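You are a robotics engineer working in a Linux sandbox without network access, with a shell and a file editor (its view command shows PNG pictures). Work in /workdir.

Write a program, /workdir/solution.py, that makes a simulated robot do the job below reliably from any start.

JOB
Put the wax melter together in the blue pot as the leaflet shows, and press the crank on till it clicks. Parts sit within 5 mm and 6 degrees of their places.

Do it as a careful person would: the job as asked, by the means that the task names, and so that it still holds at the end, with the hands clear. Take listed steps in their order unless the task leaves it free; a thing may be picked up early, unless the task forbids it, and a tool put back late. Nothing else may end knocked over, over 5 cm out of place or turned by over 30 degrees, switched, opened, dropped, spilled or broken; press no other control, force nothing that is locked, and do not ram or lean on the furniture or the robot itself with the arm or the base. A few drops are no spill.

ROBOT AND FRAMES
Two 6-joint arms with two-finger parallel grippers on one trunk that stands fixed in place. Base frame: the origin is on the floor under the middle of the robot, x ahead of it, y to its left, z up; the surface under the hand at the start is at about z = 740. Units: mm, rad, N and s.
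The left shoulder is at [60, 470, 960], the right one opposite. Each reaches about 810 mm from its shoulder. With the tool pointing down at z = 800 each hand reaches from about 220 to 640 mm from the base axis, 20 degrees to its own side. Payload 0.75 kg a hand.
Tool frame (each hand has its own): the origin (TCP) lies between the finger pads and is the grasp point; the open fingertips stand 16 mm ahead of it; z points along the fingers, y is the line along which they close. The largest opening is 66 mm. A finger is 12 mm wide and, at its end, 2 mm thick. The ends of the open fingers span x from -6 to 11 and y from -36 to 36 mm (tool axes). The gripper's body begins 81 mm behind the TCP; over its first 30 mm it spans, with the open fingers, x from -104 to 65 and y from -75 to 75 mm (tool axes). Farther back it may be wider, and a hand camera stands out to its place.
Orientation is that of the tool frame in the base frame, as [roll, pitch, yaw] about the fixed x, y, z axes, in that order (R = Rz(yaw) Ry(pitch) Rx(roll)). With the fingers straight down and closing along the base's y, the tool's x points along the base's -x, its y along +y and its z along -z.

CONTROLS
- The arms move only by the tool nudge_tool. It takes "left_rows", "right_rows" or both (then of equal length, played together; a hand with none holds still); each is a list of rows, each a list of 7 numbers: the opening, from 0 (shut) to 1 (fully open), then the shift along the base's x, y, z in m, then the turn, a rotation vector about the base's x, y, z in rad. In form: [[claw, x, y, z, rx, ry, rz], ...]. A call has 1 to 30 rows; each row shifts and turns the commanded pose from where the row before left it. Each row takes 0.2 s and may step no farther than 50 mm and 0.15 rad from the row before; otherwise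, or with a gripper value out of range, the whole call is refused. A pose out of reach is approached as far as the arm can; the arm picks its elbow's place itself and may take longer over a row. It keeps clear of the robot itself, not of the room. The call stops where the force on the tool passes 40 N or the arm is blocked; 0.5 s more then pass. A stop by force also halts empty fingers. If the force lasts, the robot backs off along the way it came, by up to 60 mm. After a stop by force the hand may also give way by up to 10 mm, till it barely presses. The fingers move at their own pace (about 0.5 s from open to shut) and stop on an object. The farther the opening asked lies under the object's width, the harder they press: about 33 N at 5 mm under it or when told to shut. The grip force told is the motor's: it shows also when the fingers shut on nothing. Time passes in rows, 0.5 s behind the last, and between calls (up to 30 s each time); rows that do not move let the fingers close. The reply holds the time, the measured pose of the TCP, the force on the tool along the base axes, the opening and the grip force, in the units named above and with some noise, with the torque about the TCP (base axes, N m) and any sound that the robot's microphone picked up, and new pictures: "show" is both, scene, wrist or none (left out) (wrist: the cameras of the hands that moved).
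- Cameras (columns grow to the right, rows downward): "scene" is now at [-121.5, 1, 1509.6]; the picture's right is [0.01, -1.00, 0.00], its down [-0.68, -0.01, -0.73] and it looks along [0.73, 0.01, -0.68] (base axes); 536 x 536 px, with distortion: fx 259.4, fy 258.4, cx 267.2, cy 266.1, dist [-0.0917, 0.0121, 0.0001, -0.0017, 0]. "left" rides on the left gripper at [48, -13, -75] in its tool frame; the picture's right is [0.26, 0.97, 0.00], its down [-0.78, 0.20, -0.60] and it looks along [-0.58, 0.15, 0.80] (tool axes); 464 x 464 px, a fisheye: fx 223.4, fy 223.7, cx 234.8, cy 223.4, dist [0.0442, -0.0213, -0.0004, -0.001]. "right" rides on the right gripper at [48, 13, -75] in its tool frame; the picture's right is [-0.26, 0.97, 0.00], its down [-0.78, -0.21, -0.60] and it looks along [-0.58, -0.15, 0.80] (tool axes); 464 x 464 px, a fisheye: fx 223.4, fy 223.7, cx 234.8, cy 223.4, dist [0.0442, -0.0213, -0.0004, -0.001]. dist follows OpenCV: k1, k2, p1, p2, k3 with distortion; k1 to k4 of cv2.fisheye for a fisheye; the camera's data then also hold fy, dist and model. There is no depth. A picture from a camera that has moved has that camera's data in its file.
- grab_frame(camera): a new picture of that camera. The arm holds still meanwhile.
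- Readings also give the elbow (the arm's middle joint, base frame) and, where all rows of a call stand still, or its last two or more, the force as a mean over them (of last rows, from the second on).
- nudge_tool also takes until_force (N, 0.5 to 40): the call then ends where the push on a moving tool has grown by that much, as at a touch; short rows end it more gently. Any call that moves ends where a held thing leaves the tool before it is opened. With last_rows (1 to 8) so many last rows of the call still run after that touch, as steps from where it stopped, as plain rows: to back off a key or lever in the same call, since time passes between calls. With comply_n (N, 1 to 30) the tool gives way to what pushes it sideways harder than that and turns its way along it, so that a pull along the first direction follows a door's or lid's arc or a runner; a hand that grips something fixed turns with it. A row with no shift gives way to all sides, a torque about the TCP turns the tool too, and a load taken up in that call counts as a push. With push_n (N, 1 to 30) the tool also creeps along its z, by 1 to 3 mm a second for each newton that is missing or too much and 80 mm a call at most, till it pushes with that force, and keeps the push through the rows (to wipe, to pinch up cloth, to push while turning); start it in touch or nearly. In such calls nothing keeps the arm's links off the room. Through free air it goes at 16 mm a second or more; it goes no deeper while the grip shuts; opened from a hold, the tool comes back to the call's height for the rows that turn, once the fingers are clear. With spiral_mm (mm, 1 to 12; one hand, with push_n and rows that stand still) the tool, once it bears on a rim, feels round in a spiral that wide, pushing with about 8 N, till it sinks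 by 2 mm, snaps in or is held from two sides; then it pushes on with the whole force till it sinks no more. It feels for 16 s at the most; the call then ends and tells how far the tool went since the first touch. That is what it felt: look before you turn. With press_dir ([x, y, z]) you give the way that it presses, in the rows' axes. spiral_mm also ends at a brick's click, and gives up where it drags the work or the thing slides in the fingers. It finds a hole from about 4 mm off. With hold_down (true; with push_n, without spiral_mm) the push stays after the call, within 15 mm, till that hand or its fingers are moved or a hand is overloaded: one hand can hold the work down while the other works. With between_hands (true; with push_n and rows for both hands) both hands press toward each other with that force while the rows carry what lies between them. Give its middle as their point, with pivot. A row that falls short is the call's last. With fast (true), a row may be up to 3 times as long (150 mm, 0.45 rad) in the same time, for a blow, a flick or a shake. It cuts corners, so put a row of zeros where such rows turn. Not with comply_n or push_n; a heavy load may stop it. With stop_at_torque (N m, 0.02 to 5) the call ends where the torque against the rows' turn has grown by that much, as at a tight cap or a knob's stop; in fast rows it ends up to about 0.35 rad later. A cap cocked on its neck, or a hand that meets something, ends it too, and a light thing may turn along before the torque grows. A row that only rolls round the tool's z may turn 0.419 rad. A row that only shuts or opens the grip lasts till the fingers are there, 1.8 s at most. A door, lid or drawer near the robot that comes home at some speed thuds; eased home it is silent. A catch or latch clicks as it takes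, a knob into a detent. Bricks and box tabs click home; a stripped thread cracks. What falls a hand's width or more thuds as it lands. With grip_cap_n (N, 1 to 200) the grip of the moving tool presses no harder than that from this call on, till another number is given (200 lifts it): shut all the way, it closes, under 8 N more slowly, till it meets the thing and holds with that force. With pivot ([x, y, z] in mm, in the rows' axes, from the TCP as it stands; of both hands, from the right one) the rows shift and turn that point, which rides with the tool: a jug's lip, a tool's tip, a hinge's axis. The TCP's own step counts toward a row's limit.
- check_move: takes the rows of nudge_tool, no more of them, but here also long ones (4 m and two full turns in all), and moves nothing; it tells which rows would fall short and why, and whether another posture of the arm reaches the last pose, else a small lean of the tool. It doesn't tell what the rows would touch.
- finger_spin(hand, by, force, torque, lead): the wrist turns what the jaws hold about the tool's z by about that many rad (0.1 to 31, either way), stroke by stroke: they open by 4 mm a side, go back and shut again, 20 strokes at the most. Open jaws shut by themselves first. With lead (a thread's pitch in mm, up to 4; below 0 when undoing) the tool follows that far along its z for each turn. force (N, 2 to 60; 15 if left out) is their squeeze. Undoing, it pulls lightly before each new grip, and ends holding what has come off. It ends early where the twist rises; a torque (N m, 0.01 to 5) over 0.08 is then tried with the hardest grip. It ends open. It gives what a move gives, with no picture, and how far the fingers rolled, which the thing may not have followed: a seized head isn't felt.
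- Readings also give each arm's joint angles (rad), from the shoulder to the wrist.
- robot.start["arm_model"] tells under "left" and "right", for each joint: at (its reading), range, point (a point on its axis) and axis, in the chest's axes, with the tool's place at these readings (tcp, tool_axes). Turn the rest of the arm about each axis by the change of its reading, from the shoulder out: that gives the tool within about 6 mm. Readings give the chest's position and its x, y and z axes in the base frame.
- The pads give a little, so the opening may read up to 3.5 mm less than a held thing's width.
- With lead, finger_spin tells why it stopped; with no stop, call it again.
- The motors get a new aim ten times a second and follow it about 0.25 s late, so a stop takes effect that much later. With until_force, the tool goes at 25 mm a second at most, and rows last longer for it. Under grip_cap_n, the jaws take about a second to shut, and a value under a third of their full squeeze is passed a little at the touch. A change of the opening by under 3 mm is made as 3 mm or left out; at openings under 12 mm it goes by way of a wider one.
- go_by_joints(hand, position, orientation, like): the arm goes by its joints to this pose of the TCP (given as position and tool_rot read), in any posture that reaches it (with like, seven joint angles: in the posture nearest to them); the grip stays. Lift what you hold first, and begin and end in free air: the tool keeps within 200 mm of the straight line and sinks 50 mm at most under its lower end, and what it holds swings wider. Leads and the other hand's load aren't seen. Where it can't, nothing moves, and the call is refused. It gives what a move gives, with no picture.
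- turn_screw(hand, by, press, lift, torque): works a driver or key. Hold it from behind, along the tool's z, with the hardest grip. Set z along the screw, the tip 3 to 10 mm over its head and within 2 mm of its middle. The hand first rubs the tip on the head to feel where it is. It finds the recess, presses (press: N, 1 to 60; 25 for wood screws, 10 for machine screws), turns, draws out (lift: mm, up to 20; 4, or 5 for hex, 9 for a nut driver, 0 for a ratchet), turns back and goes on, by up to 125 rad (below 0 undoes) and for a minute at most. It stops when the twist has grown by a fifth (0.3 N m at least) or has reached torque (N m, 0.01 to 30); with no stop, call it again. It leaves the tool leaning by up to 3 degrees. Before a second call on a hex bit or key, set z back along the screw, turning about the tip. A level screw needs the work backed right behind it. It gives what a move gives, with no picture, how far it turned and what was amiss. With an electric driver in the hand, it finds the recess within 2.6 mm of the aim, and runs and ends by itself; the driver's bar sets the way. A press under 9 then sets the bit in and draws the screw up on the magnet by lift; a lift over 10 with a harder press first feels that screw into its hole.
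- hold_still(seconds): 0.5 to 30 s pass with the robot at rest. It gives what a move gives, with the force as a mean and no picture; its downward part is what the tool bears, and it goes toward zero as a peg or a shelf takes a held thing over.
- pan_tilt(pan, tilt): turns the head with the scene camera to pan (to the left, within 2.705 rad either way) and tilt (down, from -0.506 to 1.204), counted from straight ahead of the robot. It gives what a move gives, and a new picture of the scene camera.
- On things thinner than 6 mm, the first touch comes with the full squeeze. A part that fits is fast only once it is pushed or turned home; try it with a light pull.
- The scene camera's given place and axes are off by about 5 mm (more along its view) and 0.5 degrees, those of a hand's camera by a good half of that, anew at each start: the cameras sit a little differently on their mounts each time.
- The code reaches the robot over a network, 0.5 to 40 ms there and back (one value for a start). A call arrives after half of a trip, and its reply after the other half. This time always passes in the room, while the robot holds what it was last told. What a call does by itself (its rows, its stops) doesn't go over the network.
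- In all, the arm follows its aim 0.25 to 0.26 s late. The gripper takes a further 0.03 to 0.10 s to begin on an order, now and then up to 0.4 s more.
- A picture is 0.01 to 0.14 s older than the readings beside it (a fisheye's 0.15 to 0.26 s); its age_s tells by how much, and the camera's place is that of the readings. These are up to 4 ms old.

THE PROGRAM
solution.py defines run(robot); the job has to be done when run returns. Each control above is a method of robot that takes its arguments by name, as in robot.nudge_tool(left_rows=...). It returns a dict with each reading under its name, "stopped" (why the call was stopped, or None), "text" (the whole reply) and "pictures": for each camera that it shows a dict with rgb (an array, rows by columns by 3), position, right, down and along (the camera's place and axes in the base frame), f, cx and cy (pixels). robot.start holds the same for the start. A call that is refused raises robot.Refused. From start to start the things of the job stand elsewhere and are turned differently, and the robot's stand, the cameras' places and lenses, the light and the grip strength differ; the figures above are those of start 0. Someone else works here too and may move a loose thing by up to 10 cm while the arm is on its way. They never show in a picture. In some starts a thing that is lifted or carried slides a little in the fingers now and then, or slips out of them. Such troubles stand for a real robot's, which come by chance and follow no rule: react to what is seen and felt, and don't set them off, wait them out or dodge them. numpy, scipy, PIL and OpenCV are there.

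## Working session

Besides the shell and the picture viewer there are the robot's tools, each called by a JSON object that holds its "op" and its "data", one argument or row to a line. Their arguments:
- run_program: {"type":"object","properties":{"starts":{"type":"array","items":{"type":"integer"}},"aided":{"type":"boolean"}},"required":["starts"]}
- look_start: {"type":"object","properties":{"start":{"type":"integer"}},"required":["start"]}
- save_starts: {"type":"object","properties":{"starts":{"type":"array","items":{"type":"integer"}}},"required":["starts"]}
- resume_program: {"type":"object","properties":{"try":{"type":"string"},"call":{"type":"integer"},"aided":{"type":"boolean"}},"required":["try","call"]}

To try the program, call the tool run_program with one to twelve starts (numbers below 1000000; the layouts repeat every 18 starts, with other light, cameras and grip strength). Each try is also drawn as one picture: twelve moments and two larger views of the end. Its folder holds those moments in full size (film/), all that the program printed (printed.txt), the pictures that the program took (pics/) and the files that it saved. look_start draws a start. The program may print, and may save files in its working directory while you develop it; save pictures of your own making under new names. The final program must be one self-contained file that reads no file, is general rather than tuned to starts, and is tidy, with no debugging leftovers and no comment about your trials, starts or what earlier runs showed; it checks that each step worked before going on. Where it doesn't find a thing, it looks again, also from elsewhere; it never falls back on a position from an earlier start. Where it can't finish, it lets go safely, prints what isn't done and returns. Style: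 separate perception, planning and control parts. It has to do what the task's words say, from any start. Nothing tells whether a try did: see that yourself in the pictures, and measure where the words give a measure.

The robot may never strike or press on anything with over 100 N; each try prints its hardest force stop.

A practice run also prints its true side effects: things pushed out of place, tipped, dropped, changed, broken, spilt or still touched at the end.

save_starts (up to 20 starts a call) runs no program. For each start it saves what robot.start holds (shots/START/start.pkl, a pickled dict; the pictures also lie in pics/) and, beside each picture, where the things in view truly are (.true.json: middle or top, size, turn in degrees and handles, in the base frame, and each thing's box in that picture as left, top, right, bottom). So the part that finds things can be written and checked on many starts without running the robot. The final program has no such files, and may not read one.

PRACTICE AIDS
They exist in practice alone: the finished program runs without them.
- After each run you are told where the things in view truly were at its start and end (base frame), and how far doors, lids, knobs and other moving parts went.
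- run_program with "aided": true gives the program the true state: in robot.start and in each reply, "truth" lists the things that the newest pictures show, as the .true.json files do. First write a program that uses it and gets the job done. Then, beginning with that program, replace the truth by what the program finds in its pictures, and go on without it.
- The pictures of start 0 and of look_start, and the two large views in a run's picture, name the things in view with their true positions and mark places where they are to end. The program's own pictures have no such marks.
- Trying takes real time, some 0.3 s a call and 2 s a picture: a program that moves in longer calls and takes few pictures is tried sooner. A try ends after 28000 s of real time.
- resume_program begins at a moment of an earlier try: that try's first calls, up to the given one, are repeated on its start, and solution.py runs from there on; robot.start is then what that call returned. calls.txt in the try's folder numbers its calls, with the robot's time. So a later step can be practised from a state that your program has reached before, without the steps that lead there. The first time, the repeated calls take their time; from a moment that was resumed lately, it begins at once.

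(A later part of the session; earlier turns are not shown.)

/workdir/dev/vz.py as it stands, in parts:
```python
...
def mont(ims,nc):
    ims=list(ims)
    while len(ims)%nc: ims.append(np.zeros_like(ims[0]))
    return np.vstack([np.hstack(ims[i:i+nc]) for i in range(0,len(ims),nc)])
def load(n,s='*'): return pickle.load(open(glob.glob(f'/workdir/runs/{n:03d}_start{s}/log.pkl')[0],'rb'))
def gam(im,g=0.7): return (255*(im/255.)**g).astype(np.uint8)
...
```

{"op": "run_program", "data": {
  "starts": [0,1,2,3,5,8,9,10,11,12,15,16],
  "aided": true
}}

```text
start 0: the program ran to its end; ended at 49 s after 19 calls; force stops 0; side effects: none; picture: runs/006_start0/film.png
truly, at the start (base frame, mm): water pot middle [537.0, 18.0, 807.0], turned -167.0 degrees; trivet middle [378.0, 242.0, 751.0], turned -90.0 degrees; wax pot middle [516.0, 306.0, 791.0], turned -90.0 degrees; stirrer middle [353.0, -265.0, 820.0], turned -90.0 degrees; melter lid middle [492.0, -275.0, 766.0], turned -90.0 degrees; wax strainer middle [541.0, 201.0, 760.0], turned -84.0 degrees; stopper middle [363.0, 352.0, 755.0], turned -90.0 degrees; dial thermometer middle [353.0, -356.0, 784.0], turned -90.0 degrees; crank middle [537.0, -392.0, 753.0], turned 17.0 degrees; stirrer block middle [353.0, -295.0, 760.0], turned -90.0 degrees; lid tray middle [448.0, -310.0, 746.0], turned -90.0 degrees; pot tray middle [448.0, 270.0, 746.0], turned -90.0 degrees
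truly, at the end (base frame, mm): water pot middle [537.0, 18.0, 807.0], turned -167.0 degrees; trivet middle [378.0, 242.0, 751.0], turned -90.0 degrees; wax pot middle [516.0, 306.0, 791.0], turned -90.0 degrees; stirrer middle [353.0, -265.0, 820.0], turned -90.0 degrees; melter lid middle [492.0, -275.0, 766.0], turned -90.0 degrees; wax strainer middle [541.0, 201.0, 760.0], turned -84.0 degrees; stopper middle [363.0, 352.0, 755.0], turned -90.0 degrees; dial thermometer middle [353.0, -356.0, 784.0], turned -90.0 degrees; crank middle [537.0, -392.0, 753.0], turned 17.0 degrees; stirrer block middle [353.0, -295.0, 760.0], turned -90.0 degrees; lid tray middle [448.0, -310.0, 746.0], turned -90.0 degrees; pot tray middle [448.0, 270.0, 746.0], turned -90.0 degrees

start 1: the program ran to its end; ended at 49 s after 19 calls; force stops 0; side effects: none; picture: runs/006_start1/film.png
truly, at the start (base frame, mm): water pot middle [459.0, -23.0, 807.0], turned -129.0 degrees; trivet middle [328.0, 242.0, 751.0], turned -90.0 degrees; wax pot middle [466.0, 306.0, 791.0], turned -90.0 degrees; stirrer middle [289.0, -265.0, 820.0], turned -92.0 degrees; melter lid middle [427.0, -280.0, 766.0], turned -92.0 degrees; wax strainer middle [479.0, 177.0, 760.0], turned -166.0 degrees; stopper middle [313.0, 352.0, 755.0], turned -90.0 degrees; dial thermometer middle [285.0, -355.0, 784.0], turned -92.0 degrees; crank middle [437.0, -391.0, 762.0], turned -92.0 degrees; stirrer block middle [287.0, -294.0, 760.0], turned -92.0 degrees; pot tray middle [398.0, 270.0, 746.0], turned -90.0 degrees; lid tray middle [382.0, -313.0, 746.0], turned -92.0 degrees
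truly, at the end (base frame, mm): water pot middle [459.0, -23.0, 807.0], turned -129.0 degrees; trivet middle [328.0, 242.0, 751.0], turned -90.0 degrees; wax pot middle [466.0, 306.0, 791.0], turned -90.0 degrees; stirrer middle [289.0, -265.0, 820.0], turned -92.0 degrees; melter lid middle [427.0, -280.0, 766.0], turned -92.0 degrees; wax strainer middle [479.0, 177.0, 760.0], turned -166.0 degrees; stopper middle [313.0, 352.0, 755.0], turned -90.0 degrees; dial thermometer middle [285.0, -355.0, 784.0], turned -92.0 degrees; crank middle [437.0, -391.0, 762.0], turned -92.0 degrees; lid tray middle [382.0, -313.0, 746.0], turned -92.0 degrees; stirrer block middle [287.0, -294.0, 760.0], turned -92.0 degrees; pot tray middle [398.0, 270.0, 746.0], turned -90.0 degrees

start 2: the program ran to its end; ended at 50 s after 19 calls; force stops 0; side effects: none; picture: runs/006_start2/film.png
truly, at the start (base frame, mm): water pot middle [502.0, -67.0, 807.0], turned -179.0 degrees; trivet middle [377.0, 223.0, 751.0], turned -95.0 degrees; wax pot middle [520.0, 275.0, 791.0], turned -95.0 degrees; stirrer middle [343.0, -265.0, 820.0], turned -90.0 degrees; melter lid middle [482.0, -276.0, 766.0], turned -90.0 degrees; wax strainer middle [532.0, 160.0, 760.0], turned -95.0 degrees; stopper middle [372.0, 334.0, 755.0], turned -95.0 degrees; dial thermometer middle [343.0, -356.0, 784.0], turned -90.0 degrees; crank middle [506.0, -395.0, 753.0], turned -41.0 degrees; stirrer block middle [343.0, -295.0, 760.0], turned -90.0 degrees; pot tray middle [449.0, 245.0, 746.0], turned -95.0 degrees; lid tray middle [438.0, -311.0, 746.0], turned -90.0 degrees
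truly, at the end (base frame, mm): water pot middle [502.0, -67.0, 807.0], turned -179.0 degrees; trivet middle [377.0, 223.0, 751.0], turned -95.0 degrees; wax pot middle [520.0, 275.0, 791.0], turned -95.0 degrees; stirrer middle [343.0, -265.0, 820.0], turned -90.0 degrees; melter lid middle [482.0, -276.0, 766.0], turned -90.0 degrees; wax strainer middle [532.0, 160.0, 760.0], turned -95.0 degrees; stopper middle [372.0, 334.0, 755.0], turned -95.0 degrees; dial thermometer middle [343.0, -356.0, 784.0], turned -90.0 degrees; crank middle [506.0, -395.0, 753.0], turned -41.0 degrees; stirrer block middle [343.0, -295.0, 760.0], turned -90.0 degrees; lid tray middle [438.0, -311.0, 746.0], turned -90.0 degrees; pot tray middle [449.0, 245.0, 746.0], turned -95.0 degrees

start 3: the program ran to its end; ended at 57 s after 24 calls; force stops 0; side effects: none; picture: runs/006_start3/film.png
truly, at the start (base frame, mm): water pot middle [478.0, -15.0, 807.0], turned 67.0 degrees; trivet middle [370.0, 259.0, 751.0], turned -96.0 degrees; wax pot middle [513.0, 309.0, 791.0], turned -96.0 degrees; stirrer middle [343.0, -265.0, 820.0], turned -93.0 degrees; melter lid middle [481.0, -282.0, 766.0], turned -93.0 degrees; wax strainer middle [488.0, 199.0, 760.0], turned 138.0 degrees; stopper middle [366.0, 370.0, 755.0], turned -96.0 degrees; dial thermometer middle [339.0, -356.0, 784.0], turned -93.0 degrees; crank middle [465.0, -377.0, 753.0], turned -130.0 degrees; pot tray middle [442.0, 280.0, 746.0], turned -96.0 degrees; stirrer block middle [342.0, -295.0, 760.0], turned -93.0 degrees; lid tray middle [436.0, -315.0, 746.0], turned -93.0 degrees
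truly, at the end (base frame, mm): water pot middle [478.0, -15.0, 807.0], turned 67.0 degrees; trivet middle [370.0, 259.0, 751.0], turned -96.0 degrees; wax pot middle [513.0, 309.0, 791.0], turned -96.0 degrees; stirrer middle [343.0, -265.0, 820.0], turned -93.0 degrees; melter lid middle [481.0, -282.0, 766.0], turned -93.0 degrees; wax strainer middle [488.0, 199.0, 760.0], turned 138.0 degrees; stopper middle [366.0, 370.0, 755.0], turned -96.0 degrees; dial thermometer middle [339.0, -356.0, 784.0], turned -93.0 degrees; crank middle [465.0, -377.0, 753.0], turned -130.0 degrees; stirrer block middle [342.0, -295.0, 760.0], turned -93.0 degrees; lid tray middle [436.0, -315.0, 746.0], turned -93.0 degrees; pot tray middle [442.0, 280.0, 746.0], turned -96.0 degrees

start 5: the program ran to its end; ended at 49 s after 19 calls; force stops 0; side effects: none; picture: runs/006_start5/film.png
truly, at the start (base frame, mm): water pot middle [497.0, -23.0, 807.0], turned 89.0 degrees; trivet middle [374.0, 243.0, 751.0], turned -101.0 degrees; wax pot middle [522.0, 280.0, 791.0], turned -101.0 degrees; stirrer middle [344.0, -262.0, 820.0], turned -93.0 degrees; melter lid middle [482.0, -278.0, 766.0], turned -93.0 degrees; wax strainer middle [522.0, 164.0, 760.0], turned -101.0 degrees; stopper middle [380.0, 354.0, 755.0], turned -101.0 degrees; dial thermometer middle [340.0, -353.0, 784.0], turned -93.0 degrees; crank middle [465.0, -389.0, 753.0], turned 157.0 degrees; stirrer block middle [342.0, -292.0, 760.0], turned -93.0 degrees; lid tray middle [437.0, -311.0, 746.0], turned -93.0 degrees; pot tray middle [448.0, 258.0, 746.0], turned -101.0 degrees
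truly, at the end (base frame, mm): water pot middle [497.0, -23.0, 807.0], turned 89.0 degrees; trivet middle [374.0, 243.0, 751.0], turned -101.0 degrees; wax pot middle [522.0, 280.0, 791.0], turned -101.0 degrees; stirrer middle [344.0, -262.0, 820.0], turned -93.0 degrees; melter lid middle [482.0, -278.0, 766.0], turned -93.0 degrees; wax strainer middle [522.0, 164.0, 760.0], turned -101.0 degrees; stopper middle [380.0, 354.0, 755.0], turned -101.0 degrees; dial thermometer middle [340.0, -353.0, 784.0], turned -93.0 degrees; crank middle [465.0, -389.0, 753.0], turned 157.0 degrees; stirrer block middle [342.0, -292.0, 760.0], turned -93.0 degrees; lid tray middle [437.0, -311.0, 746.0], turned -93.0 degrees; pot tray middle [448.0, 258.0, 746.0], turned -101.0 degrees

start 8: the program ran to its end; ended at 50 s after 19 calls; force stops 0; side effects: none; picture: runs/006_start8/film.png
truly, at the start (base frame, mm): water pot middle [559.0, -75.0, 807.0], turned -85.0 degrees; trivet middle [438.0, 166.0, 751.0], turned -85.0 degrees; wax pot middle [569.0, 243.0, 791.0], turned -85.0 degrees; stirrer middle [388.0, -327.0, 820.0], turned -88.0 degrees; melter lid middle [527.0, -334.0, 766.0], turned -88.0 degrees; wax strainer middle [582.0, 111.0, 760.0], turned 128.0 degrees; stopper middle [413.0, 275.0, 755.0], turned -85.0 degrees; dial thermometer middle [391.0, -418.0, 784.0], turned -88.0 degrees; crank middle [545.0, -443.0, 762.0], turned -88.0 degrees; stirrer block middle [389.0, -357.0, 760.0], turned -88.0 degrees; pot tray middle [505.0, 201.0, 746.0], turned -85.0 degrees; lid tray middle [484.0, -370.0, 746.0], turned -88.0 degrees
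truly, at the end (base frame, mm): water pot middle [601.0, -119.0, 807.0], turned -85.0 degrees; trivet middle [438.0, 166.0, 751.0], turned -85.0 degrees; wax pot middle [569.0, 243.0, 791.0], turned -85.0 degrees; stirrer middle [388.0, -327.0, 820.0], turned -88.0 degrees; melter lid middle [527.0, -334.0, 766.0], turned -88.0 degrees; wax strainer middle [582.0, 111.0, 760.0], turned 128.0 degrees; stopper middle [413.0, 275.0, 755.0], turned -85.0 degrees; dial thermometer middle [391.0, -418.0, 784.0], turned -88.0 degrees; crank middle [545.0, -443.0, 762.0], turned -88.0 degrees; stirrer block middle [389.0, -357.0, 760.0], turned -88.0 degrees; lid tray middle [484.0, -370.0, 746.0], turned -88.0 degrees; pot tray middle [505.0, 201.0, 746.0], turned -85.0 degrees

start 9: the program ran to its end; ended at 50 s after 19 calls; force stops 0; side effects: none; picture: runs/006_start9/film.png
truly, at the start (base frame, mm): water pot middle [553.0, -33.0, 807.0], turned -178.0 degrees; trivet middle [436.0, 210.0, 751.0], turned -91.0 degrees; wax pot middle [576.0, 272.0, 791.0], turned -91.0 degrees; stirrer middle [403.0, -265.0, 820.0], turned -90.0 degrees; melter lid middle [542.0, -275.0, 766.0], turned -90.0 degrees; wax strainer middle [596.0, 158.0, 760.0], turned -91.0 degrees; stopper middle [423.0, 321.0, 755.0], turned -91.0 degrees; dial thermometer middle [404.0, -356.0, 784.0], turned -90.0 degrees; crank middle [571.0, -384.0, 753.0], turned -116.0 degrees; pot tray middle [507.0, 237.0, 746.0], turned -91.0 degrees; stirrer block middle [403.0, -295.0, 760.0], turned -90.0 degrees; lid tray middle [498.0, -310.0, 746.0], turned -90.0 degrees
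truly, at the end (base frame, mm): water pot middle [553.0, -33.0, 807.0], turned -178.0 degrees; trivet middle [436.0, 210.0, 751.0], turned -91.0 degrees; wax pot middle [576.0, 272.0, 791.0], turned -91.0 degrees; stirrer middle [403.0, -265.0, 820.0], turned -90.0 degrees; melter lid middle [542.0, -275.0, 766.0], turned -90.0 degrees; wax strainer middle [596.0, 158.0, 760.0], turned -91.0 degrees; stopper middle [423.0, 321.0, 755.0], turned -91.0 degrees; dial thermometer middle [404.0, -356.0, 784.0], turned -90.0 degrees; crank middle [571.0, -384.0, 753.0], turned -116.0 degrees; stirrer block middle [403.0, -295.0, 760.0], turned -90.0 degrees; lid tray middle [498.0, -310.0, 746.0], turned -90.0 degrees; pot tray middle [507.0, 237.0, 746.0], turned -91.0 degrees

start 10: the program ran to its end; ended at 57 s after 24 calls; force stops 0; side effects: none; picture: runs/006_start10/film.png
truly, at the start (base frame, mm): water pot middle [495.0, -13.0, 807.0], turned 129.0 degrees; trivet middle [378.0, 242.0, 751.0], turned -90.0 degrees; wax pot middle [516.0, 306.0, 791.0], turned -90.0 degrees; stirrer middle [326.0, -268.0, 820.0], turned -90.0 degrees; melter lid middle [465.0, -278.0, 766.0], turned -90.0 degrees; wax strainer middle [493.0, 195.0, 760.0], turned -142.0 degrees; stopper middle [363.0, 352.0, 755.0], turned -90.0 degrees; dial thermometer middle [327.0, -359.0, 784.0], turned -90.0 degrees; crank middle [480.0, -388.0, 762.0], turned -90.0 degrees; stirrer block middle [326.0, -298.0, 760.0], turned -90.0 degrees; pot tray middle [448.0, 270.0, 746.0], turned -90.0 degrees; lid tray middle [421.0, -313.0, 746.0], turned -90.0 degrees
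truly, at the end (base frame, mm): water pot middle [495.0, -13.0, 807.0], turned 129.0 degrees; trivet middle [378.0, 242.0, 751.0], turned -90.0 degrees; wax pot middle [516.0, 306.0, 791.0], turned -90.0 degrees; stirrer middle [326.0, -268.0, 820.0], turned -90.0 degrees; melter lid middle [465.0, -278.0, 766.0], turned -90.0 degrees; wax strainer middle [493.0, 195.0, 760.0], turned -142.0 degrees; stopper middle [363.0, 352.0, 755.0], turned -90.0 degrees; dial thermometer middle [327.0, -359.0, 784.0], turned -90.0 degrees; crank middle [480.0, -388.0, 762.0], turned -90.0 degrees; lid tray middle [421.0, -313.0, 746.0], turned -90.0 degrees; stirrer block middle [326.0, -298.0, 760.0], turned -90.0 degrees; pot tray middle [448.0, 270.0, 746.0], turned -90.0 degrees

start 11: the program ran to its end; ended at 57 s after 24 calls; force stops 0; side effects: none; picture: runs/006_start11/film.png
truly, at the start (base frame, mm): water pot middle [554.0, -4.0, 807.0], turned 110.0 degrees; trivet middle [437.0, 246.0, 751.0], turned -91.0 degrees; wax pot middle [576.0, 307.0, 791.0], turned -91.0 degrees; stirrer middle [386.0, -310.0, 820.0], turned -83.0 degrees; melter lid middle [525.0, -302.0, 766.0], turned -83.0 degrees; wax strainer middle [578.0, 173.0, 760.0], turned 75.0 degrees; stopper middle [424.0, 356.0, 755.0], turned -91.0 degrees; dial thermometer middle [398.0, -400.0, 784.0], turned -83.0 degrees; crank middle [584.0, -392.0, 753.0], turned 31.0 degrees; stirrer block middle [389.0, -340.0, 760.0], turned -83.0 degrees; lid tray middle [486.0, -342.0, 746.0], turned -83.0 degrees; pot tray middle [507.0, 272.0, 746.0], turned -91.0 degrees
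truly, at the end (base frame, mm): water pot middle [554.0, -4.0, 807.0], turned 110.0 degrees; trivet middle [437.0, 246.0, 751.0], turned -91.0 degrees; wax pot middle [576.0, 307.0, 791.0], turned -91.0 degrees; stirrer middle [386.0, -310.0, 820.0], turned -83.0 degrees; melter lid middle [525.0, -302.0, 766.0], turned -83.0 degrees; wax strainer middle [578.0, 173.0, 760.0], turned 75.0 degrees; stopper middle [424.0, 356.0, 755.0], turned -91.0 degrees; dial thermometer middle [398.0, -400.0, 784.0], turned -83.0 degrees; crank middle [584.0, -392.0, 753.0], turned 31.0 degrees; stirrer block middle [389.0, -340.0, 760.0], turned -83.0 degrees; lid tray middle [486.0, -342.0, 746.0], turned -83.0 degrees; pot tray middle [507.0, 272.0, 746.0], turned -91.0 degrees

start 12: the program ran to its end; ended at 50 s after 19 calls; force stops 0; side effects: none; picture: runs/006_start12/film.png
truly, at the start (base frame, mm): water pot middle [568.0, -17.0, 807.0], turned -61.0 degrees; trivet middle [428.0, 242.0, 751.0], turned -90.0 degrees; wax pot middle [566.0, 306.0, 791.0], turned -90.0 degrees; stirrer middle [401.0, -275.0, 820.0], turned -88.0 degrees; melter lid middle [540.0, -282.0, 766.0], turned -88.0 degrees; wax strainer middle [531.0, 178.0, 760.0], turned 87.0 degrees; stopper middle [413.0, 352.0, 755.0], turned -90.0 degrees; dial thermometer middle [404.0, -366.0, 784.0], turned -88.0 degrees; crank middle [558.0, -400.0, 753.0], turned -162.0 degrees; pot tray middle [498.0, 270.0, 746.0], turned -90.0 degrees; stirrer block middle [402.0, -305.0, 760.0], turned -88.0 degrees; lid tray middle [497.0, -318.0, 746.0], turned -88.0 degrees
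truly, at the end (base frame, mm): water pot middle [568.0, -17.0, 807.0], turned -61.0 degrees; trivet middle [428.0, 242.0, 751.0], turned -90.0 degrees; wax pot middle [566.0, 306.0, 791.0], turned -90.0 degrees; stirrer middle [401.0, -275.0, 820.0], turned -88.0 degrees; melter lid middle [540.0, -282.0, 766.0], turned -88.0 degrees; wax strainer middle [531.0, 178.0, 760.0], turned 87.0 degrees; stopper middle [413.0, 352.0, 755.0], turned -90.0 degrees; dial thermometer middle [404.0, -366.0, 784.0], turned -88.0 degrees; crank middle [558.0, -400.0, 753.0], turned -162.0 degrees; stirrer block middle [402.0, -305.0, 760.0], turned -88.0 degrees; lid tray middle [497.0, -318.0, 746.0], turned -88.0 degrees; pot tray middle [498.0, 270.0, 746.0], turned -90.0 degrees

start 15: the program ran to its end; ended at 57 s after 24 calls; force stops 0; side effects: none; picture: runs/006_start15/film.png
truly, at the start (base frame, mm): water pot middle [435.0, -15.0, 807.0], turned -91.0 degrees; trivet middle [328.0, 242.0, 751.0], turned -90.0 degrees; wax pot middle [466.0, 306.0, 791.0], turned -90.0 degrees; stirrer middle [303.0, -265.0, 820.0], turned -90.0 degrees; melter lid middle [442.0, -275.0, 766.0], turned -90.0 degrees; wax strainer middle [439.0, 189.0, 760.0], turned 88.0 degrees; stopper middle [313.0, 352.0, 755.0], turned -90.0 degrees; dial thermometer middle [303.0, -356.0, 784.0], turned -90.0 degrees; crank middle [457.0, -385.0, 762.0], turned -90.0 degrees; pot tray middle [398.0, 270.0, 746.0], turned -90.0 degrees; stirrer block middle [303.0, -295.0, 760.0], turned -90.0 degrees; lid tray middle [398.0, -310.0, 746.0], turned -90.0 degrees
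truly, at the end (base frame, mm): water pot middle [435.0, -15.0, 807.0], turned -91.0 degrees; trivet middle [328.0, 242.0, 751.0], turned -90.0 degrees; wax pot middle [466.0, 306.0, 791.0], turned -90.0 degrees; stirrer middle [303.0, -265.0, 820.0], turned -90.0 degrees; melter lid middle [442.0, -275.0, 766.0], turned -90.0 degrees; wax strainer middle [439.0, 189.0, 760.0], turned 88.0 degrees; stopper middle [313.0, 352.0, 755.0], turned -90.0 degrees; dial thermometer middle [303.0, -356.0, 784.0], turned -90.0 degrees; crank middle [457.0, -385.0, 762.0], turned -90.0 degrees; lid tray middle [398.0, -310.0, 746.0], turned -90.0 degrees; stirrer block middle [303.0, -295.0, 760.0], turned -90.0 degrees; pot tray middle [398.0, 270.0, 746.0], turned -90.0 degrees

start 16: the program ran to its end; ended at 51 s after 19 calls; force stops 0; side effects: none; picture: runs/006_start16/film.png
truly, at the start (base frame, mm): water pot middle [463.0, -92.0, 807.0], turned -83.0 degrees; trivet middle [328.0, 142.0, 751.0], turned -90.0 degrees; wax pot middle [466.0, 206.0, 791.0], turned -90.0 degrees; stirrer middle [299.0, -363.0, 820.0], turned -94.0 degrees; melter lid middle [437.0, -383.0, 766.0], turned -94.0 degrees; wax strainer middle [438.0, 76.0, 760.0], turned -66.0 degrees; stopper middle [313.0, 252.0, 755.0], turned -90.0 degrees; dial thermometer middle [293.0, -454.0, 784.0], turned -94.0 degrees; crank middle [444.0, -494.0, 762.0], turned -94.0 degrees; pot tray middle [398.0, 170.0, 746.0], turned -90.0 degrees; stirrer block middle [297.0, -393.0, 760.0], turned -94.0 degrees; lid tray middle [391.0, -415.0, 746.0], turned -94.0 degrees; melter leaflet middle [705.0, -88.0, 873.0], turned -91.0 degrees
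truly, at the end (base frame, mm): water pot middle [463.0, -92.0, 807.0], turned -83.0 degrees; trivet middle [328.0, 142.0, 751.0], turned -90.0 degrees; wax pot middle [466.0, 206.0, 791.0], turned -90.0 degrees; stirrer middle [299.0, -363.0, 820.0], turned -94.0 degrees; melter lid middle [437.0, -383.0, 766.0], turned -94.0 degrees; wax strainer middle [438.0, 76.0, 760.0], turned -66.0 degrees; stopper middle [313.0, 252.0, 755.0], turned -90.0 degrees; dial thermometer middle [293.0, -454.0, 784.0], turned -94.0 degrees; crank middle [444.0, -494.0, 762.0], turned -94.0 degrees; lid tray middle [391.0, -415.0, 746.0], turned -94.0 degrees; stirrer block middle [297.0, -393.0, 760.0], turned -94.0 degrees; pot tray middle [398.0, 170.0, 746.0], turned -90.0 degrees
```

```bash
cd /workdir/dev; cat ../runs/006*/printed.txt | head; python3 -c "
from vz import *
L=load(6,8)
for o in L[8:]: print(o['tag'],o['clock'],o['left_position'],o['right_position'],[t['centre'] for t in o['truth'] if t['name']=='water pot'])
L=load(6,10)
ims=[]
for o in L:
    if o['tag']=='finger': print(o['left_gripper_width'],o['right_gripper_width']); ims.append(cv2.resize(gam(o['pictures']['left']['rgb'][...,::-1],0.6)[120:420,40:440],None,fx=2,fy=2,interpolation=cv2.INTER_CUBIC))
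cv2.imwrite('../m0.png',mont([ims[0],ims[2],ims[3],ims[4]],2))
"
```

```text
cal 25.5 [501.4, 196.2, 962.8] [480.2, -377.3, 965.8] [[559.0, -75.0, 807.0]]
cal 28.2 [514.2, 171.9, 958.2] [532.3, -326.0, 958.6] [[559.0, -75.0, 807.0]]
pot 30.2 [378.6, 18.0, 942.2] [532.3, -326.0, 958.6] [[559.0, -75.0, 807.0]]
pot 32.8 [420.8, 35.5, 927.6] [532.3, -326.0, 958.6] [[599.0, -117.0, 807.0]]
pot 35.3 [457.3, 94.5, 948.0] [532.3, -325.9, 958.6] [[601.0, -119.0, 807.0]]
pot 41.4 [400.0, 468.2, 1003.2] [448.4, -74.5, 947.3] [[601.0, -119.0, 807.0]]
pot 44.0 [400.0, 468.2, 1003.2] [471.4, -110.3, 926.0] [[601.0, -119.0, 807.0]]
pot 46.6 [400.0, 468.2, 1003.2] [512.4, -163.1, 947.0] [[601.0, -119.0, 807.0]]
66.0 66.0
50.0 50.0
33.0 33.0
17.0 17.0
0.0 0.0
```

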